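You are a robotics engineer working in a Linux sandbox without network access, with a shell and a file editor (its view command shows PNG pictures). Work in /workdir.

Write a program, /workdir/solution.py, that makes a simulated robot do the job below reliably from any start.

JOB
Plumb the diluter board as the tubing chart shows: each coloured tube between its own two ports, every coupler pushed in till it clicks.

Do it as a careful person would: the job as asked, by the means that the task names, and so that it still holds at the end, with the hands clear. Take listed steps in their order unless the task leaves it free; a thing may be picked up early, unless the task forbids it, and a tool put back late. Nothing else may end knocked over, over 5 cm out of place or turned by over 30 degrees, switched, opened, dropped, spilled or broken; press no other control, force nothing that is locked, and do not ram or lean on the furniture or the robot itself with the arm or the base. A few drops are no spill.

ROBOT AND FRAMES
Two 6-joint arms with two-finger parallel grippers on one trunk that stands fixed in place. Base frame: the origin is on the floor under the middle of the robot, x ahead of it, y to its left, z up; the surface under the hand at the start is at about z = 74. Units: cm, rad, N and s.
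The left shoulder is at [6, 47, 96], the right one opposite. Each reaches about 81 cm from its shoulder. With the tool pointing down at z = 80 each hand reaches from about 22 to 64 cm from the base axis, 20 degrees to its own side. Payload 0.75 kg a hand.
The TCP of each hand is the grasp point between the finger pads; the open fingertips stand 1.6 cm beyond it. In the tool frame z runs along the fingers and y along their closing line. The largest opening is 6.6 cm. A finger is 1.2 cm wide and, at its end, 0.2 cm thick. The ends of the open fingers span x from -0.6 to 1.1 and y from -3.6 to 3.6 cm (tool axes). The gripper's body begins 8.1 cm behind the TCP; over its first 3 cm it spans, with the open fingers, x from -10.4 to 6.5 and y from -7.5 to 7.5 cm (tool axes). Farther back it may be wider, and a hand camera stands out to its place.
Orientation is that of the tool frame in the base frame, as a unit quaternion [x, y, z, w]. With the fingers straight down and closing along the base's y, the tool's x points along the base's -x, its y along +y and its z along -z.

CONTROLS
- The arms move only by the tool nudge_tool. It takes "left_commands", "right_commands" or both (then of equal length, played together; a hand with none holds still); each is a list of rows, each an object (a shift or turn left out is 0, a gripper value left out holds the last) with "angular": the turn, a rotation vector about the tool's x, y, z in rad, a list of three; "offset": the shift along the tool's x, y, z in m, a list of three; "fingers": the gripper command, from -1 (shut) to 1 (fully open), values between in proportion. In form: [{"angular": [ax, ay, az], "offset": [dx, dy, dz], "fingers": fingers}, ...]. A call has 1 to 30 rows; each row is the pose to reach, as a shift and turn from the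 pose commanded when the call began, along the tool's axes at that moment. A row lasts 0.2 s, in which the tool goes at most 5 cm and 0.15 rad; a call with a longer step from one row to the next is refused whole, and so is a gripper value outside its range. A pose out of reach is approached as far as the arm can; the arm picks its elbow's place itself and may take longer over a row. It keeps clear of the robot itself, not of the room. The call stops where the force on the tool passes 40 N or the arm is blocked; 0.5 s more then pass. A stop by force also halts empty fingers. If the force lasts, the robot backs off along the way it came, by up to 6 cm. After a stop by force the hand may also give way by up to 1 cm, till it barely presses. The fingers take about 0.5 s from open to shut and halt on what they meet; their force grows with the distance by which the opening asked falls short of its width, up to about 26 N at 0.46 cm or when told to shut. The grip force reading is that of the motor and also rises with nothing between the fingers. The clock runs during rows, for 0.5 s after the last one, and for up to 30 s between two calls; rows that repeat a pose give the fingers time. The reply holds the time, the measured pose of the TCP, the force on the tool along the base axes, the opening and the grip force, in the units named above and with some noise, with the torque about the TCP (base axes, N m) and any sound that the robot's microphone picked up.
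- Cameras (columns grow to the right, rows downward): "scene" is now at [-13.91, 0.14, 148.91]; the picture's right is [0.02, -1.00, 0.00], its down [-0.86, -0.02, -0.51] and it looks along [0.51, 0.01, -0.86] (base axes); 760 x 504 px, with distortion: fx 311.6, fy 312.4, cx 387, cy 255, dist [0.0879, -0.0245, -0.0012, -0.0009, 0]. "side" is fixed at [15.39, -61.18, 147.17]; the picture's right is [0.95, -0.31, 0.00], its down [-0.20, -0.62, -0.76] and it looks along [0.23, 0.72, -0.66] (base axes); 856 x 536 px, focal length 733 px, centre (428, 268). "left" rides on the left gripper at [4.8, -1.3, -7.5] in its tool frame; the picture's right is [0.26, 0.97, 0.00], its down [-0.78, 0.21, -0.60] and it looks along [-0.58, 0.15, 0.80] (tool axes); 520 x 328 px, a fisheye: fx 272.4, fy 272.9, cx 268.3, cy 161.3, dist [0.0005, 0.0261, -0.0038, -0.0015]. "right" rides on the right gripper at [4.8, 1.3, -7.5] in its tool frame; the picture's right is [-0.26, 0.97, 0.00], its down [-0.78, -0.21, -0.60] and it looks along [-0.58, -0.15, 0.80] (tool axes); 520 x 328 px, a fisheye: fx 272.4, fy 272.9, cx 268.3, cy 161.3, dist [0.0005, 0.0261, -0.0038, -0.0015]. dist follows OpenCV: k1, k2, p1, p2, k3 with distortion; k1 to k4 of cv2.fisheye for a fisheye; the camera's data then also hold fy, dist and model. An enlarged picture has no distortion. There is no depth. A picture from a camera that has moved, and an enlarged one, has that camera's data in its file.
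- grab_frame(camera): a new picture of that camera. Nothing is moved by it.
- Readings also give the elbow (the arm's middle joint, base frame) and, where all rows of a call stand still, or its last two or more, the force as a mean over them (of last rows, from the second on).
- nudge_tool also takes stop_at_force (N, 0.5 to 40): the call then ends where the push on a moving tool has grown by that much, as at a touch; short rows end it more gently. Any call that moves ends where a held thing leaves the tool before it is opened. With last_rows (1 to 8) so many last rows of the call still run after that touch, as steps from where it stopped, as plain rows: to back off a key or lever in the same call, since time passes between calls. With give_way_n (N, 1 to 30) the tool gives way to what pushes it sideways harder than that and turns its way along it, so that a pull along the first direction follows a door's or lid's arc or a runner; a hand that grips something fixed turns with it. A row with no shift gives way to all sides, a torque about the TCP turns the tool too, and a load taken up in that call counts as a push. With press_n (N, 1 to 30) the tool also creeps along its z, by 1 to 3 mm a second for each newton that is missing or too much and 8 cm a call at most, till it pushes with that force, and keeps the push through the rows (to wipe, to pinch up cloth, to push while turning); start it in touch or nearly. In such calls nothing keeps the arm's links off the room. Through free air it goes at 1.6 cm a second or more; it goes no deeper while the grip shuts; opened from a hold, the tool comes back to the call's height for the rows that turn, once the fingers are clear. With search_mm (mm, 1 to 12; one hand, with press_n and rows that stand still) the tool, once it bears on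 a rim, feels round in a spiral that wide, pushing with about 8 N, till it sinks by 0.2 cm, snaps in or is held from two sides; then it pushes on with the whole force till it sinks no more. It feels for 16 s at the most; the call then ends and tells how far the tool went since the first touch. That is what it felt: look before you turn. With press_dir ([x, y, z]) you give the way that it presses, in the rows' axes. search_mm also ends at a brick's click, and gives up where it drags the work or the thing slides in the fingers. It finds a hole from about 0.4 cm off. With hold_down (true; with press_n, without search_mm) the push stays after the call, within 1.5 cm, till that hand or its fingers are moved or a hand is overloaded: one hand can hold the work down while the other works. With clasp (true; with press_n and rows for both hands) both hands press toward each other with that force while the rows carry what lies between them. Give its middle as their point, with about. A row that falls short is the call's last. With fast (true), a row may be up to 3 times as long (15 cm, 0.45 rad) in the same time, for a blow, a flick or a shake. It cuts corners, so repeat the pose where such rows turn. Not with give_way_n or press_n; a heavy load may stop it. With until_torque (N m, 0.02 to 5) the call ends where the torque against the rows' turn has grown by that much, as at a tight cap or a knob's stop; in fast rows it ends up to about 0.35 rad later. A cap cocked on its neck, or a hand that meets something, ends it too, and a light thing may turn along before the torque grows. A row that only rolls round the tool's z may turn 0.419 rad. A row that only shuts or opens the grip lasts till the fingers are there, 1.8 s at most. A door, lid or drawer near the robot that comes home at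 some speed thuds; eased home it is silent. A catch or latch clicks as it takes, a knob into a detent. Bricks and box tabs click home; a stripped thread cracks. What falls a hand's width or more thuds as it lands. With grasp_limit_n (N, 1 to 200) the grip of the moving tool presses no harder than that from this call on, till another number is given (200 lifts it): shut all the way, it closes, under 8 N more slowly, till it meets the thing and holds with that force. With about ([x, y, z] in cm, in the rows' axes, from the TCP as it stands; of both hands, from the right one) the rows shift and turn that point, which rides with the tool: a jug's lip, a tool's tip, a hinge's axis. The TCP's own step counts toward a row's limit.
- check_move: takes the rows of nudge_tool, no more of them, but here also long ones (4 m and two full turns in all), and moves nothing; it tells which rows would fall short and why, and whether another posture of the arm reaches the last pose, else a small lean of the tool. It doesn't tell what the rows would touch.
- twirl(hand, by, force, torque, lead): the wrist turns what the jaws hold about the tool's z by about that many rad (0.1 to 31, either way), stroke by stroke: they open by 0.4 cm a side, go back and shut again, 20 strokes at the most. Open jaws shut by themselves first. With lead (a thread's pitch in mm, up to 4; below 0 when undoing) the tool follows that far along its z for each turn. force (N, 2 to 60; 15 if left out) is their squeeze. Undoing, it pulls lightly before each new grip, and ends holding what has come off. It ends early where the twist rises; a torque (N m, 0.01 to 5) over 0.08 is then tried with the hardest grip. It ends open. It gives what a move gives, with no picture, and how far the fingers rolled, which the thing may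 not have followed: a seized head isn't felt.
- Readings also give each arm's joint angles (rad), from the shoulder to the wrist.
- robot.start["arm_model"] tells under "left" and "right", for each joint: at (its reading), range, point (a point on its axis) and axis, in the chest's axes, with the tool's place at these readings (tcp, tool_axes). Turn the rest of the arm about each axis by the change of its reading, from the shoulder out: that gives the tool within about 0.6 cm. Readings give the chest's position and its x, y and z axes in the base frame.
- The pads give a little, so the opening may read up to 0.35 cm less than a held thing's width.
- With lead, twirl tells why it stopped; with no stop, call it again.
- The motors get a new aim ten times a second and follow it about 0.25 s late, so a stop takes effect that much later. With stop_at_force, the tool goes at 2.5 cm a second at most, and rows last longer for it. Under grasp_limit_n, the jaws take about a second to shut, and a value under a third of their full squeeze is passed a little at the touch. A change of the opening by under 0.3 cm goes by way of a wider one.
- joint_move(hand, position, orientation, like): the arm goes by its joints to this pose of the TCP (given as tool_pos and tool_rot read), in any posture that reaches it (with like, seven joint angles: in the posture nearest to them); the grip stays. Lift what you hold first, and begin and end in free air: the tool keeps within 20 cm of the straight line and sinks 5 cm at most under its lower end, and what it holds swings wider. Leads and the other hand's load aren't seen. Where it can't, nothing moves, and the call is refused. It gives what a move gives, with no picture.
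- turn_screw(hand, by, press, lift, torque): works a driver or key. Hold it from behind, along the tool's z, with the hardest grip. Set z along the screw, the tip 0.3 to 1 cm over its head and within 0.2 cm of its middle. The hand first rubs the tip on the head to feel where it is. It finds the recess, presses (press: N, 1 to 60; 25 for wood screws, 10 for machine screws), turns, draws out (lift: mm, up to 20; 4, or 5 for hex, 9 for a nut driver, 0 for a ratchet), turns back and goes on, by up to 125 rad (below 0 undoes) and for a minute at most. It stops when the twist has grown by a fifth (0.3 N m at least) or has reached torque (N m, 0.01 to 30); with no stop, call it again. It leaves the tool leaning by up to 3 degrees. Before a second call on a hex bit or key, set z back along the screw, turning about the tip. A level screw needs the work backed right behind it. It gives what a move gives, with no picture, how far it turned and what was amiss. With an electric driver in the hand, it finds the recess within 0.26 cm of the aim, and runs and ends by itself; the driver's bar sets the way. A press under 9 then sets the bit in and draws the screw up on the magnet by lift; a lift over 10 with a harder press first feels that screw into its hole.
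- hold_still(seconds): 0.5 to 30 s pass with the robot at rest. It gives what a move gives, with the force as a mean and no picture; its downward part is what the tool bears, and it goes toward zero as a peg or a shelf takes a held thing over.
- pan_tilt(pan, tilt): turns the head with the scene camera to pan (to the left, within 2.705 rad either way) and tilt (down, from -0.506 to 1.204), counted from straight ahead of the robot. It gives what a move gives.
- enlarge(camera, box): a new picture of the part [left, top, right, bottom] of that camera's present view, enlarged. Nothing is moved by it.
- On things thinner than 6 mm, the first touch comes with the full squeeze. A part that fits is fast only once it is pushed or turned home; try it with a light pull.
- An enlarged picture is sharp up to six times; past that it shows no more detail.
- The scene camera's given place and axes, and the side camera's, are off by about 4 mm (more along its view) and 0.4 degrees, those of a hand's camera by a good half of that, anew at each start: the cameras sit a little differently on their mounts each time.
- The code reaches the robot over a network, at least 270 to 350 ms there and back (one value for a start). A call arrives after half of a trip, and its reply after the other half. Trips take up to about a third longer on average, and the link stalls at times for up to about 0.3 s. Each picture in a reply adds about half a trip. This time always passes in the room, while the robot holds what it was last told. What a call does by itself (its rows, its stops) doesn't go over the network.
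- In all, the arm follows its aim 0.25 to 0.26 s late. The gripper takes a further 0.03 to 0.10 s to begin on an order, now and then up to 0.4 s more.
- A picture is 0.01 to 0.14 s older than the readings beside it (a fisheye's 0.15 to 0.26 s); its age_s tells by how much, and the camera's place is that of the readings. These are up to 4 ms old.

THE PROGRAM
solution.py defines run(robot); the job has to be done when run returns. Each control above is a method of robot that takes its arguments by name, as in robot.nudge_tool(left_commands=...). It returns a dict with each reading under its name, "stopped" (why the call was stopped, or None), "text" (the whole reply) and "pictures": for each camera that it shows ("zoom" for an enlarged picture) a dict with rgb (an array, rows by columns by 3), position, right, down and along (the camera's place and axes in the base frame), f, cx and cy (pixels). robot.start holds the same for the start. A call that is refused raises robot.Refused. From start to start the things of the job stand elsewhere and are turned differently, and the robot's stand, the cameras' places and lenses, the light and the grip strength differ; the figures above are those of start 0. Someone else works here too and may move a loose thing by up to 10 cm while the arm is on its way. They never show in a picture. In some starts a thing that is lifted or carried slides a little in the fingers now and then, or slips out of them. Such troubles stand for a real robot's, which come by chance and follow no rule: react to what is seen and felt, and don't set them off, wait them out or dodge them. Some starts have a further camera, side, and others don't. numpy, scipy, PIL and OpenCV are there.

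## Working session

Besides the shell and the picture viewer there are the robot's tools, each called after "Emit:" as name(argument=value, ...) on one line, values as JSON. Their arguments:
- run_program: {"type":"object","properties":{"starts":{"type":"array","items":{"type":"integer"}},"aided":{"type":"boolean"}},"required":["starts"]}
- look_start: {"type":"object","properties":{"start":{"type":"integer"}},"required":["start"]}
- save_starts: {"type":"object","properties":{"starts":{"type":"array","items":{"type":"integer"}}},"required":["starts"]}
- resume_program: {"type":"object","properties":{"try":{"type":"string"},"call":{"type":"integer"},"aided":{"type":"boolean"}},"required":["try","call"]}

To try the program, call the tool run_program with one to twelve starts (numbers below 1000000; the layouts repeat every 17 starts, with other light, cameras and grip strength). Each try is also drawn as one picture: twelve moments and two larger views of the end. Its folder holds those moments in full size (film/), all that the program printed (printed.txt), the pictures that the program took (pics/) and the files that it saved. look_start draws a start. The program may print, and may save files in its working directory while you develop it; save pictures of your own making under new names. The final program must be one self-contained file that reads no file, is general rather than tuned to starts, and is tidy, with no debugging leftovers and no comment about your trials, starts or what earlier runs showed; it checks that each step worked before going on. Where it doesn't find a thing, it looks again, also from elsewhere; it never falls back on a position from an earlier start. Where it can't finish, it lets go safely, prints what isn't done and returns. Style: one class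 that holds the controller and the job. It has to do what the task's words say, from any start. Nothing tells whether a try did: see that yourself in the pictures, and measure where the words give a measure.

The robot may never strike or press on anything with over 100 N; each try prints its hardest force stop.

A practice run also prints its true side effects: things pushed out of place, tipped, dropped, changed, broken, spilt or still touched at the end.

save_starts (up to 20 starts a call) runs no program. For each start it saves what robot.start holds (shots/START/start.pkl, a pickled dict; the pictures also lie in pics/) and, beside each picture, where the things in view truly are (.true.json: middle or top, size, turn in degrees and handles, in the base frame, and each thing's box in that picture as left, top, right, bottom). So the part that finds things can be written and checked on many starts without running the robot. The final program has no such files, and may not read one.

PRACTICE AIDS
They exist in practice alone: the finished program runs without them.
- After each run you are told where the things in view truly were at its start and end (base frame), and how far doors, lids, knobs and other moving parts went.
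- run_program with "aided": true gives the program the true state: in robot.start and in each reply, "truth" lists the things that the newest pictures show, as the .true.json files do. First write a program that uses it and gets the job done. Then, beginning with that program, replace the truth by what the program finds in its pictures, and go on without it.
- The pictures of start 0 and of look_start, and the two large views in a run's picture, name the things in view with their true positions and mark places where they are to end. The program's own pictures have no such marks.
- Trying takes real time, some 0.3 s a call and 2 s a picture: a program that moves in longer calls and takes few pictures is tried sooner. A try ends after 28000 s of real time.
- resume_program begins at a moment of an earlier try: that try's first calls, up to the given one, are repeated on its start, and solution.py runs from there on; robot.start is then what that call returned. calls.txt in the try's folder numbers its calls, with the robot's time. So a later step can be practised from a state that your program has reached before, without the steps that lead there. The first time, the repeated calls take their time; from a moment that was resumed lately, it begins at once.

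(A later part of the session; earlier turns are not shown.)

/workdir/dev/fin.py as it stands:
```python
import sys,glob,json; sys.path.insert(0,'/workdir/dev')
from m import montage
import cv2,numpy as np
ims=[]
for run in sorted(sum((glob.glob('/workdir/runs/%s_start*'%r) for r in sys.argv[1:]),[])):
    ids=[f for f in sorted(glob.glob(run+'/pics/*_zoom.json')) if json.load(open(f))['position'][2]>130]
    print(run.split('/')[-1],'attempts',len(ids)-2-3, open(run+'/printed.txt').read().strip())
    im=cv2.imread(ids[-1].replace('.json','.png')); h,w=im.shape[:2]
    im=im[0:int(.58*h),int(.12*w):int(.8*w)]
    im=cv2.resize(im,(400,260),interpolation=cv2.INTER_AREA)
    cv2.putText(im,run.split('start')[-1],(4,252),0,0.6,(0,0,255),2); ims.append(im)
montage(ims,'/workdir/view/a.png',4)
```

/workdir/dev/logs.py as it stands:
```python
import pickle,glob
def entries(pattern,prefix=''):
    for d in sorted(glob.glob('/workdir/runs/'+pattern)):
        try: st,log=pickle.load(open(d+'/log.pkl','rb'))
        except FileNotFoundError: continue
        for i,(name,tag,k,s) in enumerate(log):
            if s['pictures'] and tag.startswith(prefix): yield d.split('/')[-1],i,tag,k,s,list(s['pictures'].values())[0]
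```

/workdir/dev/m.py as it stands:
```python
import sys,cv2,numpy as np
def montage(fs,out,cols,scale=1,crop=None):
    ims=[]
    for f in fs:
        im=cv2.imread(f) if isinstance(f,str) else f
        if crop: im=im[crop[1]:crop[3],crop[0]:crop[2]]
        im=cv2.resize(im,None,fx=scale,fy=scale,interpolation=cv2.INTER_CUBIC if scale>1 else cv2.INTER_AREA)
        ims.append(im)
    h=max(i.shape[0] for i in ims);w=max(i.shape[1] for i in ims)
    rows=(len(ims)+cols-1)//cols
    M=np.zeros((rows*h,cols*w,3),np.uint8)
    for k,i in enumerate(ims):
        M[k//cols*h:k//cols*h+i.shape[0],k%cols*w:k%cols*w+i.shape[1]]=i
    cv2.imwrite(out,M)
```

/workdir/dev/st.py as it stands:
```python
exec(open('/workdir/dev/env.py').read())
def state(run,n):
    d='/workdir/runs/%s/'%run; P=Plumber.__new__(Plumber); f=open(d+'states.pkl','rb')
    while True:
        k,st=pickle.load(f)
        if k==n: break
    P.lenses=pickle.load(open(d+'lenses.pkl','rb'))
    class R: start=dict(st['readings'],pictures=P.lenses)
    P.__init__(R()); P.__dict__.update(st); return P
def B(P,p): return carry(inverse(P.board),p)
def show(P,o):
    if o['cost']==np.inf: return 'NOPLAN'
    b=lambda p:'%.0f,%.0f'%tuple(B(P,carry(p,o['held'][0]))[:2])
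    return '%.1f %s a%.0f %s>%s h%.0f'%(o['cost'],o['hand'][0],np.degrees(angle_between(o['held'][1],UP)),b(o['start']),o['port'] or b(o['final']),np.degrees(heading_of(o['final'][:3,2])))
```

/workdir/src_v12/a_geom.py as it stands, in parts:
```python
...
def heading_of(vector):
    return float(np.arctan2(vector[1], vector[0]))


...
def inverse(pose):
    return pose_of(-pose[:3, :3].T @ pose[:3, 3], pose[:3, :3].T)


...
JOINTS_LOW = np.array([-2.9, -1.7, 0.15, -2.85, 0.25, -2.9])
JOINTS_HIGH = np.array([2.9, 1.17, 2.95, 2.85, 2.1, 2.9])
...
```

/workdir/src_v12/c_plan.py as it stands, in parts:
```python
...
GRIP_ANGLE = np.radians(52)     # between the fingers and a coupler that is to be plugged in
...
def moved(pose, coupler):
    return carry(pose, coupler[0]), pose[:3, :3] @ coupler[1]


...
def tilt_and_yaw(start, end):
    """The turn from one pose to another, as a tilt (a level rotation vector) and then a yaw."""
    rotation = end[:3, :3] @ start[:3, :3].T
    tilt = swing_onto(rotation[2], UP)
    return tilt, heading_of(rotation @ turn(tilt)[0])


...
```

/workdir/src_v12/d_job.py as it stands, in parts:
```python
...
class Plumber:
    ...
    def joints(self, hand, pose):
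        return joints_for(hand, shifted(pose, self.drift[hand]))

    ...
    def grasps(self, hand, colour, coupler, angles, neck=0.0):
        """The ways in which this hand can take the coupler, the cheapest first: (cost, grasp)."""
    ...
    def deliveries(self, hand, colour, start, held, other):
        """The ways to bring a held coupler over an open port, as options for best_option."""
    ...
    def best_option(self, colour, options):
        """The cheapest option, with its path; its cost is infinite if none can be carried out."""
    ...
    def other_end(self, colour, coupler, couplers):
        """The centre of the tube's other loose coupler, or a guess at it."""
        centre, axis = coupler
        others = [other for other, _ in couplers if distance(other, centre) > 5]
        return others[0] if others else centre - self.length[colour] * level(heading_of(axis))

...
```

View /workdir/view/a.png

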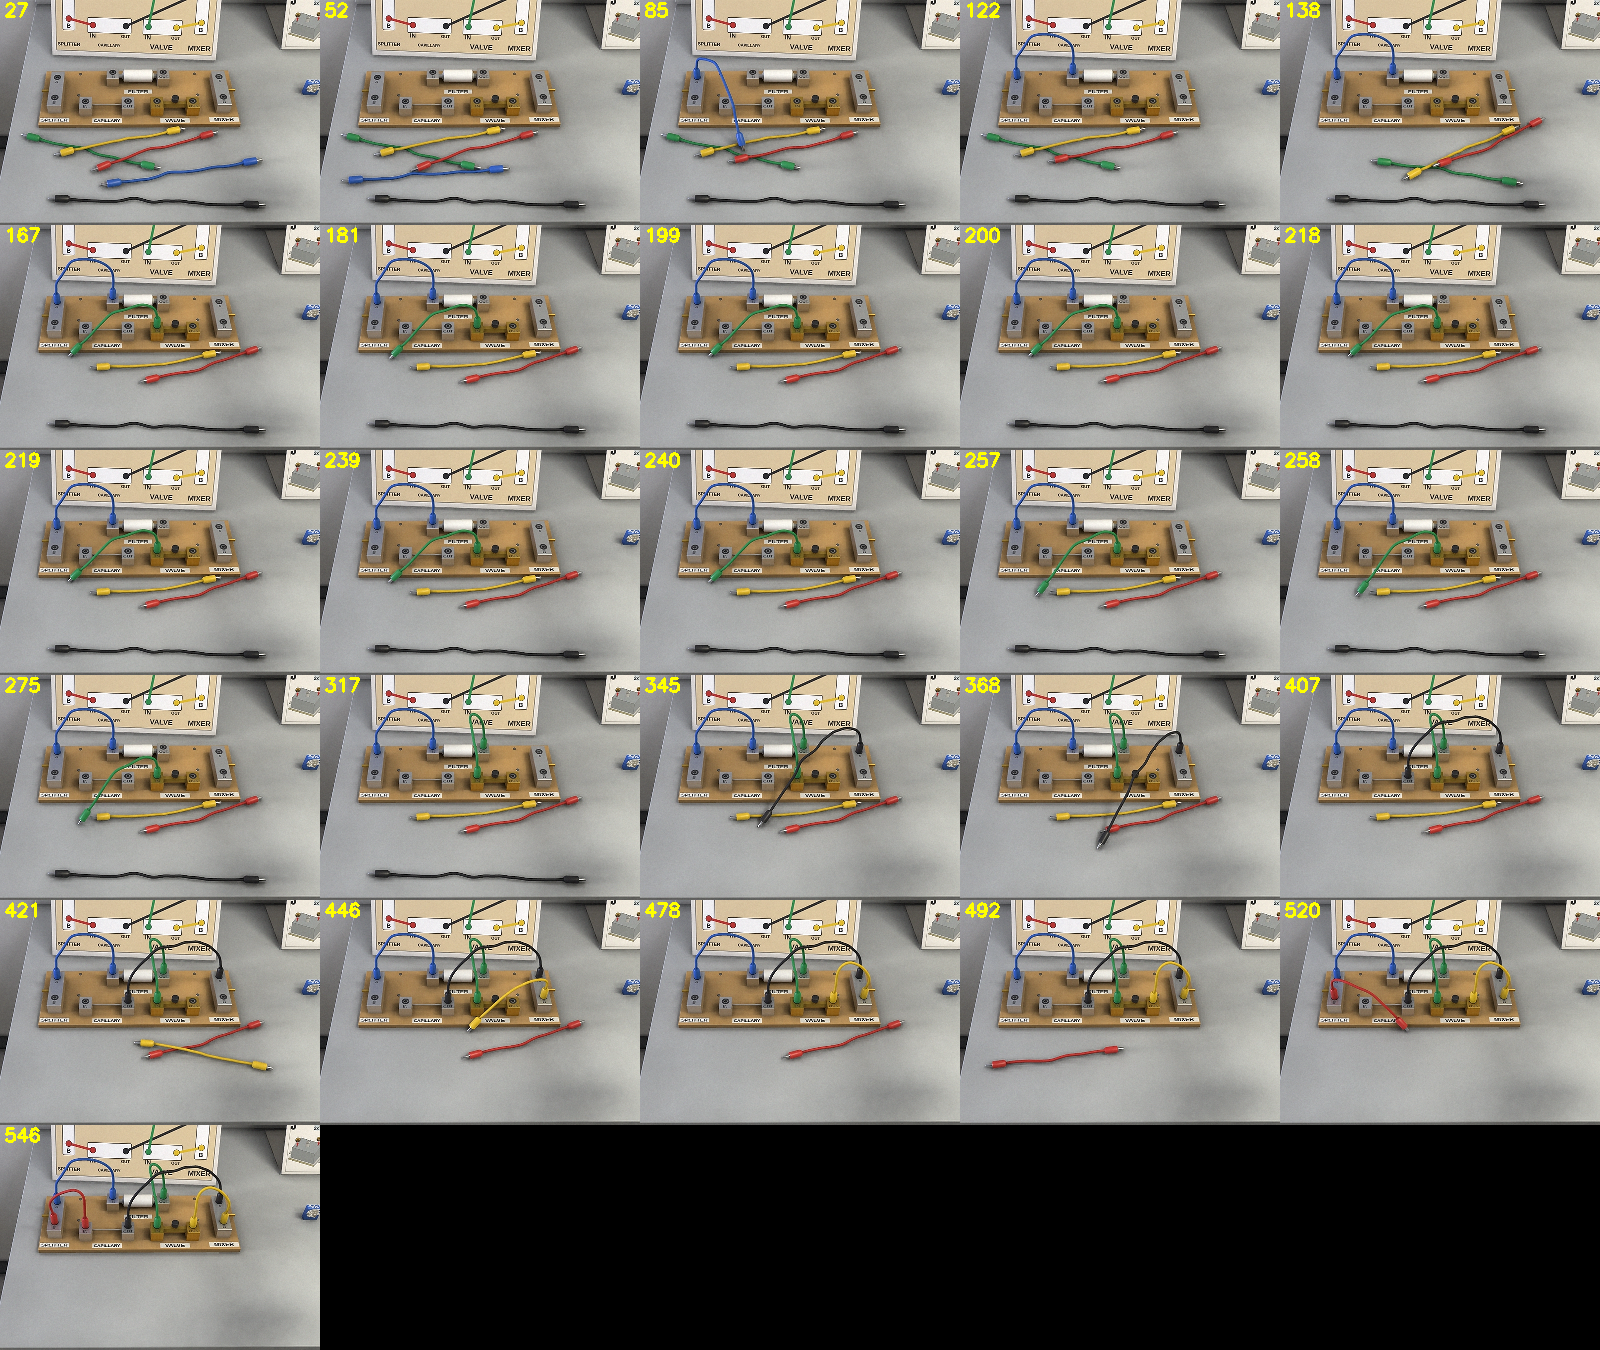

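```bash
cd /workdir; cat dev/env.py; cat > dev/w6.py <<'E'
exec(open('/workdir/dev/st.py').read())
import time
P=state('041_start850008',int(sys.argv[1])); P.failures=[]
colour='green'; coupler=P.loose[colour][0]; print(B(P,coupler[0]),coupler[1])
hand='right'
for cost,grasp in P.grasps(hand,colour,coupler,[GRIP_ANGLE]):
    held=moved(inverse(grasp),coupler)
    os_=list(P.deliveries(hand,colour,grasp,held,P.other_end(colour,coupler,[coupler])))
    t=time.time(); b=P.best_option(colour,os_)
    print(hand,'grasp %.1f'%cost,'heading %.0f'%np.degrees(heading_of(grasp[:3,2])),P.joints(hand,grasp).round(2),'|',show(P,b), '' if b['cost']==np.inf else ([B(P,s)[:2].round() for s in b['stops']],'yaw %.0f'%np.degrees(tilt_and_yaw(grasp,b['final'])[1])),'%.1fs'%(time.time()-t))
print(JOINTS_LOW,JOINTS_HIGH)
E
python dev/w6.py 16
```

```text
import sys,glob,time,pickle; sys.path.insert(0,'/workdir/dev')
for f in sorted(glob.glob('/workdir/src/*.py')): exec(compile(open(f).read(),f,'exec'))
from logs import *
from m import montage
np.set_printoptions(precision=2, suppress=True, linewidth=200)
def T(s,h): return pose_of(s[h+'_tool_pos'],Rotation.from_quat(s[h+'_tool_rot']).as_matrix())
def bgr(p): return np.ascontiguousarray((np.clip(p['rgb']/max(0.3,np.percentile(p['rgb'],99)),0,1)**0.85*255).astype(np.uint8)[...,::-1])
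def dots(im,p,P,c=(255,0,255),r=1):
    for u in project(p,np.reshape(P,(-1,3))): cv2.circle(im,tuple(np.round(u*16).astype(int)),int(r*16),c,-1,cv2.LINE_AA,4)
[-9.36 14.12 75.74] [ 0.04  0.56 -0.83]
right grasp 9.8 heading 20 [ 1.13  1.15  0.97 -1.38  0.67  2.52] | 35.7 r a52 -9,14>filter out h20 ([array([-14., -14.]), array([ 3., -7.])], 'yaw 24') 0.2s
[-2.9  -1.7   0.15 -2.85  0.25 -2.9 ] [2.9  1.17 2.95 2.85 2.1  2.9 ]
```

Emit:
run_program(starts=[47291,583104,91377,726455,13802,369218,804761,250039,618527,937640,452183,75916])

```text
start 47291: the program ran to its end; ended at 910 s after 406 calls; force stops 0; side effects: none; picture: runs/044_start47291/film.png
truly, at the start (base frame, cm): black tube middle [24.1, -5.1, 74.3]; black coupler middle [23.4, 13.9, 74.7], turned 2.0 degrees; black coupler middle [24.6, -24.1, 74.7], turned 2.0 degrees; blue tube middle [28.8, -8.4, 74.3]; blue coupler middle [29.2, 6.6, 74.7], turned -2.0 degrees; blue coupler middle [28.2, -23.4, 74.7], turned -2.0 degrees; green tube middle [32.0, 4.2, 74.4]; green coupler middle [33.3, 17.6, 74.7], turned -6.0 degrees; green coupler middle [30.5, -9.2, 74.7], turned -6.0 degrees; red tube middle [33.6, -4.7, 74.4]; red coupler middle [34.8, 7.8, 74.7], turned -6.0 degrees; red coupler middle [32.3, -17.1, 74.7], turned -6.0 degrees; yellow tube middle [39.8, -7.9, 74.4]; yellow coupler middle [38.9, 4.5, 74.7], turned 4.0 degrees; yellow coupler middle [40.6, -20.4, 74.7], turned 4.0 degrees; crusted mirror middle [52.5, -45.0, 76.0], turned -90.0 degrees
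truly, at the end (base frame, cm): black tube middle [50.7, -11.8, 87.2]; black coupler middle [46.6, -1.5, 78.7], turned 63.0 degrees; black coupler middle [54.2, -23.0, 78.7], turned -83.0 degrees; blue tube middle [55.0, 8.2, 86.3]; blue coupler middle [54.2, 15.0, 78.7], turned -54.0 degrees; blue coupler middle [55.8, 2.0, 78.7], turned 179.0 degrees; green tube middle [51.5, -9.3, 85.9]; green coupler middle [46.6, -8.0, 78.7], turned -65.0 degrees; green coupler middle [55.8, -10.0, 78.7], turned -122.0 degrees; red tube middle [47.2, 11.0, 85.5]; red coupler middle [47.8, 15.0, 78.7], turned -75.0 degrees; red coupler middle [46.6, 8.0, 78.7], turned -117.0 degrees; yellow tube middle [47.2, -19.0, 85.5]; yellow coupler middle [46.6, -16.0, 78.7], turned -45.0 degrees; yellow coupler middle [47.8, -23.0, 78.7], turned -42.0 degrees; thumb nut middle [41.7, -57.8, 82.8], turned -90.0 degrees
All ten couplers clicked home.

start 583104: the program ran to its end; ended at 870 s after 379 calls; force stops 0; side effects: none; picture: runs/044_start583104/film.png
truly, at the start (base frame, cm): black tube middle [23.4, -1.1, 74.3]; black coupler middle [23.7, 17.9, 74.7], turned -1.0 degrees; black coupler middle [22.8, -20.1, 74.7], turned -1.0 degrees; blue tube middle [29.0, -3.5, 74.3]; blue coupler middle [27.3, 11.4, 74.7], turned 6.0 degrees; blue coupler middle [30.4, -18.4, 74.7], turned 6.0 degrees; green tube middle [30.2, 5.9, 74.4]; green coupler middle [28.1, 19.2, 74.7], turned 9.0 degrees; green coupler middle [32.1, -7.5, 74.7], turned 9.0 degrees; red tube middle [36.5, -5.4, 74.4]; red coupler middle [35.4, 7.1, 74.7], turned 5.0 degrees; red coupler middle [37.5, -17.8, 74.7], turned 5.0 degrees; yellow tube middle [40.1, 8.3, 74.4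]; yellow coupler middle [41.4, 20.7, 74.7], turned -7.0 degrees; yellow coupler middle [38.6, -4.1, 74.7], turned -7.0 degrees; tubing chart middle [70.1, -10.0, 87.3], turned -90.0 degrees
truly, at the end (base frame, cm): black tube middle [50.8, -6.9, 87.2]; black coupler middle [46.6, 3.5, 78.7], turned 60.0 degrees; black coupler middle [54.2, -18.0, 78.7], turned -79.0 degrees; blue tube middle [55.1, 13.1, 86.3]; blue coupler middle [54.2, 20.0, 78.7], turned -58.0 degrees; blue coupler middle [55.8, 7.0, 78.7], turned -174.0 degrees; green tube middle [51.5, -4.0, 85.9]; green coupler middle [46.6, -3.0, 78.7], turned -68.0 degrees; green coupler middle [55.8, -5.0, 78.7], turned -80.0 degrees; red tube middle [47.5, 15.9, 85.5]; red coupler middle [47.8, 20.0, 78.7], turned -77.0 degrees; red coupler middle [46.6, 13.0, 78.7], turned -132.0 degrees; yellow tube middle [47.5, -14.0, 85.5]; yellow coupler middle [46.6, -11.0, 78.7], turned -28.0 degrees; yellow coupler middle [47.8, -18.0, 78.7], turned -59.0 degrees; thumb nut middle [41.7, -52.8, 82.8], turned -90.0 degrees
All ten couplers clicked home.

start 91377: the program ran to its end; ended at 829 s after 371 calls; force stops 1, the hardest at 40 N; side effects: none; picture: runs/044_start91377/film.png
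truly, at the start (base frame, cm): black tube middle [26.7, 1.8, 74.3]; black coupler middle [29.1, 20.6, 74.7], turned -8.0 degrees; black coupler middle [23.9, -17.0, 74.7], turned -8.0 degrees; blue tube middle [28.8, -10.0, 74.3]; blue coupler middle [29.2, 5.0, 74.7], turned -2.0 degrees; blue coupler middle [28.2, -25.0, 74.7], turned -2.0 degrees; green tube middle [31.8, -1.9, 74.4]; green coupler middle [30.3, 11.6, 74.7], turned 5.0 degrees; green coupler middle [32.9, -15.3, 74.7], turned 5.0 degrees; red tube middle [35.2, -9.6, 74.4]; red coupler middle [36.3, 2.9, 74.7], turned -5.0 degrees; red coupler middle [34.0, -22.0, 74.7], turned -5.0 degrees; yellow tube middle [39.0, -0.1, 74.4]; yellow coupler middle [37.1, 12.3, 74.7], turned 8.0 degrees; yellow coupler middle [40.7, -12.5, 74.7], turned 8.0 degrees
truly, at the end (base frame, cm): black tube middle [50.7, -12.4, 87.2]; black coupler middle [46.6, -1.5, 78.7], turned -55.0 degrees; black coupler middle [54.2, -23.0, 78.7], turned -150.0 degrees; blue tube middle [55.3, 8.8, 86.4]; blue coupler middle [54.2, 15.0, 78.7], turned 21.0 degrees; blue coupler middle [55.8, 2.0, 78.7], turned -83.0 degrees; green tube middle [51.4, -9.0, 85.9]; green coupler middle [46.6, -8.0, 78.7], turned -110.0 degrees; green coupler middle [55.8, -10.0, 78.7], turned -40.0 degrees; red tube middle [47.2, 11.1, 85.5]; red coupler middle [47.8, 15.0, 78.7], turned -76.0 degrees; red coupler middle [46.6, 8.0, 78.7], turned -101.0 degrees; yellow tube middle [47.6, -19.9, 85.5]; yellow coupler middle [46.6, -16.0, 78.7], turned -19.0 degrees; yellow coupler middle [47.8, -23.0, 78.7], turned -96.0 degrees; thumb nut middle [41.7, -57.8, 82.8], turned -90.0 degrees
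All ten couplers clicked home.

start 726455: the program ran to its end; ended at 871 s after 387 calls; force stops 0; side effects: none; picture: runs/044_start726455/film.png
truly, at the start (base frame, cm): black tube middle [42.4, -10.1, 74.3]; black coupler middle [46.1, 8.6, 74.7], turned -10.0 degrees; black coupler middle [38.4, -28.6, 74.7], turned -11.0 degrees; blue tube middle [30.2, -10.2, 74.3]; blue coupler middle [32.4, 4.6, 74.7], turned -9.0 degrees; blue coupler middle [27.8, -25.0, 74.7], turned -9.0 degrees; green tube middle [35.9, 1.3, 74.4]; green coupler middle [35.2, 14.8, 74.7], turned 2.0 degrees; green coupler middle [36.3, -12.2, 74.7], turned 2.0 degrees; red tube middle [39.3, -8.3, 74.4]; red coupler middle [41.1, 4.1, 74.7], turned -9.0 degrees; red coupler middle [37.3, -20.6, 74.7], turned -9.0 degrees; yellow tube middle [44.3, 4.0, 74.7]; yellow coupler middle [42.4, 16.3, 74.7], turned 6.0 degrees; yellow coupler middle [46.3, -8.4, 74.7], turned 3.0 degrees
truly, at the end (base frame, cm): black tube middle [55.8, -6.8, 87.2]; black coupler middle [51.6, 3.6, 78.7], turned -30.0 degrees; black coupler middle [59.2, -18.0, 78.7], turned -77.0 degrees; blue tube middle [60.0, 13.2, 86.3]; blue coupler middle [59.2, 20.0, 78.7], turned -45.0 degrees; blue coupler middle [60.8, 7.0, 78.7], turned 152.0 degrees; green tube middle [56.5, -4.3, 85.9]; green coupler middle [51.6, -2.9, 78.7], turned -53.0 degrees; green coupler middle [60.8, -5.0, 78.7], turned -144.0 degrees; red tube middle [52.4, 16.0, 85.5]; red coupler middle [52.8, 20.1, 78.7], turned -64.0 degrees; red coupler middle [51.6, 13.0, 78.7], turned -149.0 degrees; yellow tube middle [52.1, -14.0, 85.5]; yellow coupler middle [51.6, -10.9, 78.7], turned -61.0 degrees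; yellow coupler middle [52.8, -18.0, 78.7], turned -22.0 degrees; thumb nut middle [46.7, -52.8, 82.8], turned -90.0 degrees
All ten couplers clicked home.

start 13802: the program ran to its end; ended at 990 s after 451 calls; force stops 0; side effects: none; picture: runs/044_start13802/film.png
truly, at the start (base frame, cm): black tube middle [29.4, -0.1, 74.3]; black coupler middle [31.1, 18.8, 74.7], turned -6.0 degrees; black coupler middle [27.4, -19.0, 74.7], turned -6.0 degrees; blue tube middle [33.6, -7.1, 74.3]; blue coupler middle [32.3, 7.9, 74.7], turned 4.0 degrees; blue coupler middle [34.5, -22.0, 74.7], turned 4.0 degrees; green tube middle [36.4, 4.2, 74.4]; green coupler middle [35.4, 17.7, 74.7], turned 4.0 degrees; green coupler middle [37.2, -9.3, 74.7], turned 4.0 degrees; red tube middle [41.0, -3.5, 74.4]; red coupler middle [41.0, 8.9, 74.7], turned -1.0 degrees; red coupler middle [40.8, -16.0, 74.7], turned -1.0 degrees; yellow tube middle [44.1, 13.4, 74.4]; yellow coupler middle [42.3, 25.7, 74.7], turned 7.0 degrees; yellow coupler middle [45.6, 1.0, 74.7], turned 7.0 degrees; crusted mirror middle [57.5, -40.0, 76.0], turned -90.0 degrees
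truly, at the end (base frame, cm): black tube middle [55.7, -6.9, 87.2]; black coupler middle [51.6, 3.5, 78.7], turned 89.0 degrees; black coupler middle [59.2, -18.0, 78.7], turned -89.0 degrees; blue tube middle [60.1, 13.2, 86.4]; blue coupler middle [59.2, 20.0, 78.7], turned -46.0 degrees; blue coupler middle [60.7, 7.0, 78.7], turned -173.0 degrees; green tube middle [56.6, -4.2, 85.9]; green coupler middle [51.6, -2.9, 78.7], turned -53.0 degrees; green coupler middle [60.8, -5.0, 78.7], turned -105.0 degrees; red tube middle [52.4, 16.0, 85.5]; red coupler middle [52.8, 20.0, 78.7], turned -66.0 degrees; red coupler middle [51.6, 13.0, 78.7], turned -117.0 degrees; yellow tube middle [52.4, -13.9, 85.5]; yellow coupler middle [51.6, -10.9, 78.7], turned -28.0 degrees; yellow coupler middle [52.8, -18.0, 78.7], turned -69.0 degrees; thumb nut middle [46.7, -52.8, 82.8], turned -90.0 degrees
All ten couplers clicked home.

start 369218: the program ran to its end; ended at 774 s after 334 calls; force stops 0; side effects: none; picture: runs/044_start369218/film.png
truly, at the start (base frame, cm): black tube middle [29.5, -7.5, 74.3]; black coupler middle [28.4, 11.5, 74.7], turned 3.0 degrees; black coupler middle [30.2, -26.5, 74.7], turned 3.0 degrees; blue tube middle [33.7, -1.9, 74.3]; blue coupler middle [32.8, 13.0, 74.7], turned 3.0 degrees; blue coupler middle [34.4, -16.9, 74.7], turned 3.0 degrees; green tube middle [37.0, 3.9, 74.4]; green coupler middle [36.9, 17.4, 74.7], turned 0.0 degrees; green coupler middle [36.9, -9.6, 74.7], turned 0.0 degrees; red tube middle [43.4, -11.4, 74.4]; red coupler middle [40.6, 0.8, 74.7], turned 13.0 degrees; red coupler middle [46.2, -23.6, 74.7], turned 13.0 degrees; yellow tube middle [43.9, 7.7, 74.4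]; yellow coupler middle [43.0, 20.1, 74.7], turned 4.0 degrees; yellow coupler middle [44.7, -4.8, 74.7], turned 4.0 degrees
truly, at the end (base frame, cm): black tube middle [55.7, -7.0, 87.2]; black coupler middle [51.6, 3.5, 78.7], turned 28.0 degrees; black coupler middle [59.2, -18.0, 78.7], turned -89.0 degrees; blue tube middle [60.2, 13.1, 86.3]; blue coupler middle [59.2, 20.0, 78.7], turned -59.0 degrees; blue coupler middle [60.8, 7.0, 78.7], turned 157.0 degrees; green tube middle [56.5, -4.2, 85.9]; green coupler middle [51.6, -3.0, 78.7], turned -54.0 degrees; green coupler middle [60.8, -5.1, 78.7], turned -121.0 degrees; red tube middle [52.4, 16.0, 85.5]; red coupler middle [52.8, 20.0, 78.7], turned -67.0 degrees; red coupler middle [51.6, 13.0, 78.7], turned -119.0 degrees; yellow tube middle [52.6, -13.9, 85.5]; yellow coupler middle [51.6, -11.0, 78.7], turned -10.0 degrees; yellow coupler middle [52.8, -18.0, 78.7], turned -70.0 degrees; thumb nut middle [46.7, -52.8, 82.8], turned -90.0 degrees
All ten couplers clicked home.

start 804761: the program ran to its end; ended at 799 s after 363 calls; force stops 0; side effects: none; picture: runs/044_start804761/film.png
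truly, at the start (base frame, cm): black tube middle [29.4, -0.1, 74.3]; black coupler middle [31.1, 18.8, 74.7], turned -6.0 degrees; black coupler middle [27.4, -19.0, 74.7], turned -6.0 degrees; blue tube middle [33.5, -7.1, 74.3]; blue coupler middle [32.3, 7.9, 74.7], turned 4.0 degrees; blue coupler middle [34.5, -22.0, 74.7], turned 4.0 degrees; green tube middle [36.4, 4.2, 74.4]; green coupler middle [35.4, 17.7, 74.7], turned 4.0 degrees; green coupler middle [37.2, -9.3, 74.7], turned 4.0 degrees; red tube middle [41.0, -3.6, 74.4]; red coupler middle [41.0, 8.9, 74.7], turned -1.0 degrees; red coupler middle [40.8, -16.1, 74.7], turned -1.0 degrees; yellow tube middle [44.1, 13.3, 74.4]; yellow coupler middle [42.4, 25.7, 74.7], turned 7.0 degrees; yellow coupler middle [45.6, 0.9, 74.7], turned 7.0 degrees
truly, at the end (base frame, cm): black tube middle [55.8, -7.0, 87.2]; black coupler middle [51.6, 3.5, 78.7], turned 57.0 degrees; black coupler middle [59.2, -18.0, 78.7], turned -89.0 degrees; blue tube middle [60.1, 13.0, 86.3]; blue coupler middle [59.2, 20.0, 78.7], turned -45.0 degrees; blue coupler middle [60.7, 7.0, 78.7], turned 159.0 degrees; green tube middle [56.7, -4.0, 85.9]; green coupler middle [51.6, -3.0, 78.7], turned -55.0 degrees; green coupler middle [60.8, -5.0, 78.7], turned -106.0 degrees; red tube middle [52.4, 16.0, 85.5]; red coupler middle [52.8, 20.0, 78.7], turned -65.0 degrees; red coupler middle [51.6, 13.0, 78.7], turned -118.0 degrees; yellow tube middle [52.5, -15.0, 85.5]; yellow coupler middle [51.6, -11.0, 78.8], turned -17.0 degrees; yellow coupler middle [52.8, -18.0, 78.7], turned -117.0 degrees; thumb nut middle [46.7, -52.8, 82.8], turned -90.0 degrees
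All ten couplers clicked home.

start 250039: the program ran to its end; ended at 861 s after 356 calls; force stops 0; side effects: none; picture: runs/044_start250039/film.png
truly, at the start (base frame, cm): black tube middle [28.6, 7.2, 74.3]; black coupler middle [28.1, 26.2, 74.7], turned 1.0 degrees; black coupler middle [28.7, -11.8, 74.7], turned 1.0 degrees; blue tube middle [32.4, -4.2, 74.3]; blue coupler middle [33.8, 10.8, 74.7], turned -6.0 degrees; blue coupler middle [30.8, -19.1, 74.7], turned -6.0 degrees; green tube middle [38.1, 10.2, 74.4]; green coupler middle [38.8, 23.6, 74.7], turned -4.0 degrees; green coupler middle [37.2, -3.3, 74.7], turned -4.0 degrees; red tube middle [43.8, -13.6, 74.4]; red coupler middle [42.3, -1.2, 74.7], turned 9.0 degrees; red coupler middle [43.7, -26.1, 74.7], turned -4.0 degrees; yellow tube middle [40.6, -2.6, 74.4]; yellow coupler middle [43.8, 9.5, 74.7], turned -15.0 degrees; yellow coupler middle [37.3, -14.6, 74.7], turned -15.0 degrees; crusted mirror middle [57.5, -40.0, 76.0], turned -90.0 degrees
truly, at the end (base frame, cm): black tube middle [55.7, -6.9, 87.2]; black coupler middle [51.6, 3.5, 78.7], turned 34.0 degrees; black coupler middle [59.2, -18.0, 78.7], turned -87.0 degrees; blue tube middle [60.0, 13.2, 86.4]; blue coupler middle [59.2, 20.0, 78.7], turned -55.0 degrees; blue coupler middle [60.8, 7.0, 78.7], turned 162.0 degrees; green tube middle [56.7, -4.0, 85.9]; green coupler middle [51.6, -3.0, 78.7], turned -54.0 degrees; green coupler middle [60.8, -5.0, 78.7], turned -86.0 degrees; red tube middle [52.6, 16.0, 85.5]; red coupler middle [52.8, 20.0, 78.7], turned -65.0 degrees; red coupler middle [51.6, 13.0, 78.7], turned -118.0 degrees; yellow tube middle [52.4, -13.8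, 85.5]; yellow coupler middle [51.6, -11.0, 78.7], turned 9.0 degrees; yellow coupler middle [52.8, -18.0, 78.7], turned -67.0 degrees; thumb nut middle [46.7, -52.8, 82.8], turned -90.0 degrees
All ten couplers clicked home.

start 618527: the program ran to its end; ended at 906 s after 388 calls; force stops 0; side effects: none; picture: runs/044_start618527/film.png
truly, at the start (base frame, cm): black tube middle [24.7, -4.0, 74.3]; black coupler middle [24.5, 15.0, 74.7], turned 0.0 degrees; black coupler middle [24.5, -23.0, 74.7], turned 0.0 degrees; blue tube middle [27.7, -13.7, 74.3]; blue coupler middle [27.2, 1.3, 74.7], turned 1.0 degrees; blue coupler middle [27.9, -28.7, 74.7], turned 1.0 degrees; green tube middle [30.2, 2.7, 74.4]; green coupler middle [28.7, 16.1, 74.7], turned 6.0 degrees; green coupler middle [31.4, -10.8, 74.7], turned 6.0 degrees; red tube middle [36.5, -9.3, 74.4]; red coupler middle [34.3, 3.0, 74.7], turned 10.0 degrees; red coupler middle [38.6, -21.6, 74.7], turned 10.0 degrees; yellow tube middle [38.7, 3.6, 74.4]; yellow coupler middle [38.8, 16.1, 74.7], turned -1.0 degrees; yellow coupler middle [38.4, -8.9, 74.7], turned -1.0 degrees
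truly, at the end (base frame, cm): black tube middle [50.8, -11.9, 87.2]; black coupler middle [46.6, -1.5, 78.7], turned 58.0 degrees; black coupler middle [54.2, -23.0, 78.7], turned -64.0 degrees; blue tube middle [55.3, 8.7, 86.4]; blue coupler middle [54.2, 15.0, 78.7], turned -1.0 degrees; blue coupler middle [55.8, 2.0, 78.7], turned -73.0 degrees; green tube middle [51.5, -9.1, 85.9]; green coupler middle [46.6, -8.0, 78.7], turned -67.0 degrees; green coupler middle [55.8, -10.0, 78.7], turned -120.0 degrees; red tube middle [47.3, 10.9, 85.5]; red coupler middle [47.8, 15.0, 78.7], turned -79.0 degrees; red coupler middle [46.6, 8.0, 78.7], turned -149.0 degrees; yellow tube middle [47.4, -18.9, 85.5]; yellow coupler middle [46.6, -16.0, 78.7], turned -16.0 degrees; yellow coupler middle [47.8, -23.0, 78.7], turned -51.0 degrees; thumb nut middle [41.7, -57.8, 82.8], turned -90.0 degrees
All ten couplers clicked home.

start 937640: the program ran to its end; ended at 913 s after 398 calls; force stops 0; side effects: none; picture: runs/044_start937640/film.png
truly, at the start (base frame, cm): black tube middle [30.0, 1.5, 74.3]; black coupler middle [30.6, 20.5, 74.7], turned -2.0 degrees; black coupler middle [29.0, -17.4, 74.7], turned -2.0 degrees; blue tube middle [36.7, -10.4, 74.3]; blue coupler middle [33.0, 4.2, 74.7], turned 14.0 degrees; blue coupler middle [40.2, -24.9, 74.7], turned 14.0 degrees; green tube middle [35.8, 10.7, 74.4]; green coupler middle [35.3, 24.2, 74.7], turned 2.0 degrees; green coupler middle [36.1, -2.8, 74.7], turned 2.0 degrees; red tube middle [40.6, -4.9, 74.4]; red coupler middle [40.8, 7.6, 74.7], turned -1.0 degrees; red coupler middle [40.2, -17.4, 74.7], turned -1.0 degrees; yellow tube middle [43.3, 9.0, 74.4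]; yellow coupler middle [41.3, 21.3, 74.7], turned 9.0 degrees; yellow coupler middle [45.1, -3.4, 74.7], turned 9.0 degrees
truly, at the end (base frame, cm): black tube middle [55.9, -6.9, 87.2]; black coupler middle [51.6, 3.5, 78.7], turned 74.0 degrees; black coupler middle [59.2, -18.0, 78.7], turned -99.0 degrees; blue tube middle [60.1, 13.1, 86.3]; blue coupler middle [59.2, 20.0, 78.7], turned -47.0 degrees; blue coupler middle [60.8, 7.0, 78.7], turned 157.0 degrees; green tube middle [56.6, -4.1, 85.9]; green coupler middle [51.6, -3.0, 78.7], turned -54.0 degrees; green coupler middle [60.8, -5.0, 78.7], turned -104.0 degrees; red tube middle [52.4, 16.0, 85.5]; red coupler middle [52.8, 20.0, 78.7], turned -63.0 degrees; red coupler middle [51.6, 13.0, 78.7], turned -130.0 degrees; yellow tube middle [52.7, -15.0, 85.5]; yellow coupler middle [51.6, -11.0, 78.7], turned -5.0 degrees; yellow coupler middle [52.8, -18.0, 78.7], turned -111.0 degrees; thumb nut middle [46.7, -52.8, 82.8], turned -90.0 degrees
All ten couplers clicked home.

start 452183: the program ran to its end; ended at 913 s after 404 calls; force stops 0; side effects: none; picture: runs/044_start452183/film.png
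truly, at the start (base frame, cm): black tube middle [24.9, 11.6, 74.3]; black coupler middle [25.8, 30.6, 74.7], turned -3.0 degrees; black coupler middle [23.7, -7.3, 74.7], turned -3.0 degrees; blue tube middle [28.3, 4.3, 74.3]; blue coupler middle [27.8, 19.2, 74.7], turned 1.0 degrees; blue coupler middle [28.5, -10.7, 74.7], turned 1.0 degrees; green tube middle [32.4, 15.3, 74.4]; green coupler middle [34.0, 28.7, 74.7], turned -7.0 degrees; green coupler middle [30.6, 2.0, 74.7], turned -7.0 degrees; red tube middle [38.2, -5.2, 74.4]; red coupler middle [35.9, 7.1, 74.7], turned 10.0 degrees; red coupler middle [40.4, -17.5, 74.7], turned 10.0 degrees; yellow tube middle [40.1, 10.0, 74.4]; yellow coupler middle [39.7, 22.5, 74.7], turned 1.0 degrees; yellow coupler middle [40.3, -2.5, 74.7], turned 1.0 degrees; crusted mirror middle [52.5, -35.0, 76.0], turned -90.0 degrees
truly, at the end (base frame, cm): black tube middle [49.6, -2.9, 86.9]; black coupler middle [46.6, 8.5, 78.7], turned -57.0 degrees; black coupler middle [54.2, -13.0, 78.7], turned 144.0 degrees; blue tube middle [55.1, 18.1, 86.4]; blue coupler middle [54.2, 25.0, 78.7], turned -62.0 degrees; blue coupler middle [55.8, 12.0, 78.7], turned -178.0 degrees; green tube middle [51.6, 0.9, 85.9]; green coupler middle [46.6, 2.0, 78.7], turned -67.0 degrees; green coupler middle [55.8, 0.0, 78.7], turned -123.0 degrees; red tube middle [47.3, 20.9, 85.5]; red coupler middle [47.8, 25.0, 78.7], turned -87.0 degrees; red coupler middle [46.6, 18.0, 78.7], turned -127.0 degrees; yellow tube middle [47.3, -9.0, 85.5]; yellow coupler middle [46.6, -6.0, 78.7], turned -19.0 degrees; yellow coupler middle [47.8, -13.0, 78.7], turned -61.0 degrees; thumb nut middle [41.7, -47.8, 82.8], turned -90.0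 degrees
All ten couplers clicked home.

start 75916: the program ran to its end; ended at 934 s after 383 calls; force stops 0; side effects: none; picture: runs/044_start75916/film.png
truly, at the start (base frame, cm): black tube middle [42.4, -10.1, 74.3]; black coupler middle [46.1, 8.5, 74.7], turned -10.0 degrees; black coupler middle [38.4, -28.7, 74.7], turned -11.0 degrees; blue tube middle [30.2, -10.3, 74.3]; blue coupler middle [32.4, 4.6, 74.7], turned -9.0 degrees; blue coupler middle [27.8, -25.1, 74.7], turned -9.0 degrees; green tube middle [35.9, 1.3, 74.4]; green coupler middle [35.2, 14.8, 74.7], turned 2.0 degrees; green coupler middle [36.3, -12.2, 74.7], turned 2.0 degrees; red tube middle [39.3, -8.3, 74.4]; red coupler middle [41.1, 4.1, 74.7], turned -9.0 degrees; red coupler middle [37.3, -20.6, 74.7], turned -9.0 degrees; yellow tube middle [44.3, 3.9, 74.7]; yellow coupler middle [42.4, 16.3, 74.7], turned 6.0 degrees; yellow coupler middle [46.3, -8.4, 74.7], turned 3.0 degrees
truly, at the end (base frame, cm): black tube middle [55.9, -6.7, 87.2]; black coupler middle [51.6, 3.5, 78.7], turned 32.0 degrees; black coupler middle [59.2, -18.0, 78.7], turned -77.0 degrees; blue tube middle [60.0, 13.2, 86.4]; blue coupler middle [59.2, 20.0, 78.7], turned -44.0 degrees; blue coupler middle [60.8, 7.0, 78.7], turned 157.0 degrees; green tube middle [56.7, -4.2, 85.8]; green coupler middle [51.6, -3.0, 78.7], turned -56.0 degrees; green coupler middle [60.8, -5.0, 78.7], turned -152.0 degrees; red tube middle [52.4, 16.0, 85.5]; red coupler middle [52.8, 20.0, 78.7], turned -64.0 degrees; red coupler middle [51.6, 13.0, 78.7], turned -148.0 degrees; yellow tube middle [52.4, -13.9, 85.5]; yellow coupler middle [51.6, -11.0, 78.7], turned -29.0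 degrees; yellow coupler middle [52.8, -18.0, 78.7], turned -67.0 degrees; thumb nut middle [46.7, -52.8, 82.8], turned -90.0 degrees
All ten couplers clicked home.
```

```bash
cd /workdir; md5sum solution.py dev/solution_042.py; python dev/fin.py 044; cp view/a.png view/fin44.png; echo; awk '{printf "%s:%s:%s ", $1,$2,substr($4,1,1)} END {print ""}' runs/044_start91377/calls.txt
```

```text
1589b43635d4153ac2f095a464de71f5  solution.py
1589b43635d4153ac2f095a464de71f5  dev/solution_042.py
044_start13802 attempts 13 All ten couplers clicked home.
044_start250039 attempts 13 All ten couplers clicked home.
044_start369218 attempts 12 All ten couplers clicked home.
044_start452183 attempts 16 All ten couplers clicked home.
044_start47291 attempts 14 All ten couplers clicked home.
044_start583104 attempts 14 All ten couplers clicked home.
044_start618527 attempts 12 All ten couplers clicked home.
044_start726455 attempts 13 All ten couplers clicked home.
044_start75916 attempts 15 All ten couplers clicked home.
044_start804761 attempts 12 All ten couplers clicked home.
044_start91377 attempts 12 All ten couplers clicked home.
044_start937640 attempts 13 All ten couplers clicked home.

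1:0.9:j 2:5.9:n 3:7.0:j 4:12.0:n 5:13.3:p 6:13.7:g 7:14.2:e 8:14.9:e 9:16.8:j 10:22.9:n 11:23.2:e 12:23.7:e 13:30.0:n 14:31.1:j 15:36.7:n 16:37.1:e 17:37.5:e 18:43.4:n 19:43.8:e 20:56.8:j 21:62.2:n 22:62.5:e 23:66.1:n 24:66.4:e 25:69.0:n 26:69.3:e 27:70.9:n 28:77.1:n 29:77.5:e 30:80.2:n 31:80.6:e 32:82.9:n 33:84.9:n 34:87.0:n 35:89.0:n 36:89.3:e 37:91.6:n 38:93.8:n 39:95.8:n 40:97.8:n 41:98.2:e 42:100.4:n 43:102.5:n 44:104.5:n 45:106.6:n 46:106.9:e 47:109.2:n 48:109.5:e 49:112.1:n 50:112.5:e 51:115.2:n 52:116.6:n 53:117.8:n 54:119.5:n 55:126.3:n 56:127.5:n 57:127.8:e 58:130.8:j 59:135.8:n 60:136.1:e 61:139.8:n 62:140.2:e 63:142.8:n 64:144.9:n 65:145.2:e 66:146.8:n 67:151.1:n 68:151.4:e 69:153.9:n 70:154.2:e 71:156.5:n 72:156.8:e 73:159.4:n 74:159.8:e 75:162.6:n 76:163.8:n 77:165.2:n 78:166.8:n 79:173.7:n 80:175.7:n 81:176.0:e 82:191.6:j 83:198.4:n 84:199.6:n 85:200.0:e 86:203.8:n 87:204.1:e 88:206.8:n 89:207.0:e 90:209.4:n 91:209.7:e 92:212.1:n 93:214.2:n 94:216.2:n 95:218.2:n 96:218.6:e 97:220.0:n 98:221.2:n 99:223.4:n 100:223.7:e 101:226.3:n 102:228.3:n 103:230.4:n 104:232.4:n 105:232.7:e 106:235.3:n 107:235.6:e 108:238.0:n 109:240.1:n 110:242.1:n 111:244.2:n 112:244.6:e 113:246.2:n 114:255.8:n 115:257.5:n 116:259.4:n 117:266.3:n 118:267.7:n 119:268.0:e 120:285.3:j 121:291.6:n 122:291.9:e 123:295.8:n 124:296.1:e 125:298.7:n 126:300.8:n 127:301.2:e 128:302.8:n 129:308.9:n 130:309.2:e 131:311.9:n 132:312.2:e 133:314.6:n 134:316.6:n 135:318.7:n 136:320.7:n 137:321.0:e 138:323.6:n 139:323.9:e 140:326.8:n 141:328.3:n 142:329.5:n 143:331.2:n 144:338.0:n 145:338.3:e 146:341.0:j 147:347.4:n 148:347.9:e 149:351.5:n 150:351.8:e 151:354.4:n 152:354.7:e 153:356.4:n 154:361.5:n 155:361.8:e 156:364.5:n 157:364.8:e 158:367.1:n 159:369.1:n 160:371.2:n 161:373.2:n 162:373.5:e 163:375.9:n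 164:376.2:e 165:378.9:n 166:379.2:e 167:381.8:n 168:383.1:n 169:384.1:n 170:385.9:n 171:392.8:n 172:394.2:n 173:394.5:e 174:397.1:j 175:402.7:n 176:403.0:e 177:406.7:n 178:407.0:e 179:409.6:n 180:409.9:e 181:411.7:n 182:418.5:n 183:423.2:n 184:423.5:e 185:426.2:n 186:426.5:e 187:428.9:n 188:430.9:n 189:432.9:n 190:433.2:e 191:435.8:n 192:436.1:e 193:438.8:n 194:440.0:n 195:441.3:n 196:442.9:n 197:449.7:n 198:451.4:n 199:451.7:e 200:454.3:j 201:459.2:n 202:459.5:e 203:463.1:n 204:463.4:e 205:466.0:n 206:466.4:e 207:468.0:n 208:472.7:n 209:473.0:e 210:475.8:n 211:476.1:e 212:478.3:n 213:480.4:n 214:482.4:n 215:482.7:e 216:485.0:n 217:487.0:n 218:489.1:n 219:491.1:n 220:491.4:e 221:493.7:n 222:495.7:n 223:496.0:e 224:498.7:n 225:499.0:e 226:501.9:n 227:503.1:n 228:504.4:n 229:506.2:n 230:513.2:n 231:516.0:n 232:516.3:e 233:533.1:j 234:539.9:n 235:541.0:n 236:541.3:e 237:545.2:n 238:545.5:e 239:548.1:n 240:548.4:e 241:550.0:n 242:556.9:n 243:557.9:n 244:558.2:e 245:560.7:n 246:561.0:e 247:563.4:n 248:565.4:n 249:565.7:e 250:568.0:n 251:570.0:n 252:570.5:e 253:573.3:n 254:573.6:e 255:576.5:n 256:577.7:n 257:579.0:n 258:580.6:n 259:587.5:n 260:589.1:n 261:589.4:e 262:591.3:j 263:598.1:n 264:598.4:e 265:602.0:n 266:602.4:e 267:605.0:n 268:607.0:n 269:607.4:e 270:609.8:n 271:610.1:e 272:611.8:n 273:616.8:n 274:617.2:e 275:619.9:n 276:620.2:e 277:622.4:n 278:622.8:e 279:625.5:n 280:625.7:e 281:628.4:n 282:629.6:n 283:630.8:n 284:632.5:n 285:639.3:n 286:641.7:n 287:642.0:e 288:655.2:j 289:661.2:n 290:661.5:e 291:665.3:n 292:665.7:e 293:668.2:n 294:670.3:n 295:672.3:n 296:672.6:e 297:674.2:n 298:684.8:n 299:686.0:n 300:687.9:n 301:692.9:n 302:693.2:e 303:695.2:j 304:701.2:n 305:701.6:e 306:705.4:n 307:705.8:e 308:708.4:n 309:708.8:e 310:710.3:n 311:716.9:n 312:717.1:e 313:719.9:n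 314:720.2:e 315:722.5:n 316:724.5:n 317:726.5:n 318:728.5:n 319:728.8:e 320:731.1:n 321:733.1:n 322:735.1:n 323:737.1:n 324:737.6:e 325:739.9:n 326:741.9:n 327:744.0:n 328:746.0:n 329:746.4:e 330:749.1:n 331:749.4:e 332:752.1:n 333:753.4:n 334:754.7:n 335:756.3:n 336:763.2:n 337:765.3:n 338:765.6:e 339:767.2:j 340:774.0:n 341:776.3:n 342:776.6:e 343:782.0:n 344:782.4:e 345:786.0:n 346:786.3:e 347:789.0:n 348:789.3:e 349:791.8:n 350:793.8:n 351:795.7:n 352:796.1:e 353:797.6:n 354:801.8:n 355:802.1:e 356:804.4:n 357:804.7:e 358:807.0:n 359:809.0:n 360:809.3:e 361:812.0:n 362:812.4:e 363:815.2:n 364:816.4:n 365:817.7:n 366:819.2:n 367:826.1:n 368:827.5:n 369:827.8:e 370:828.3:e 371:828.9:e 
```

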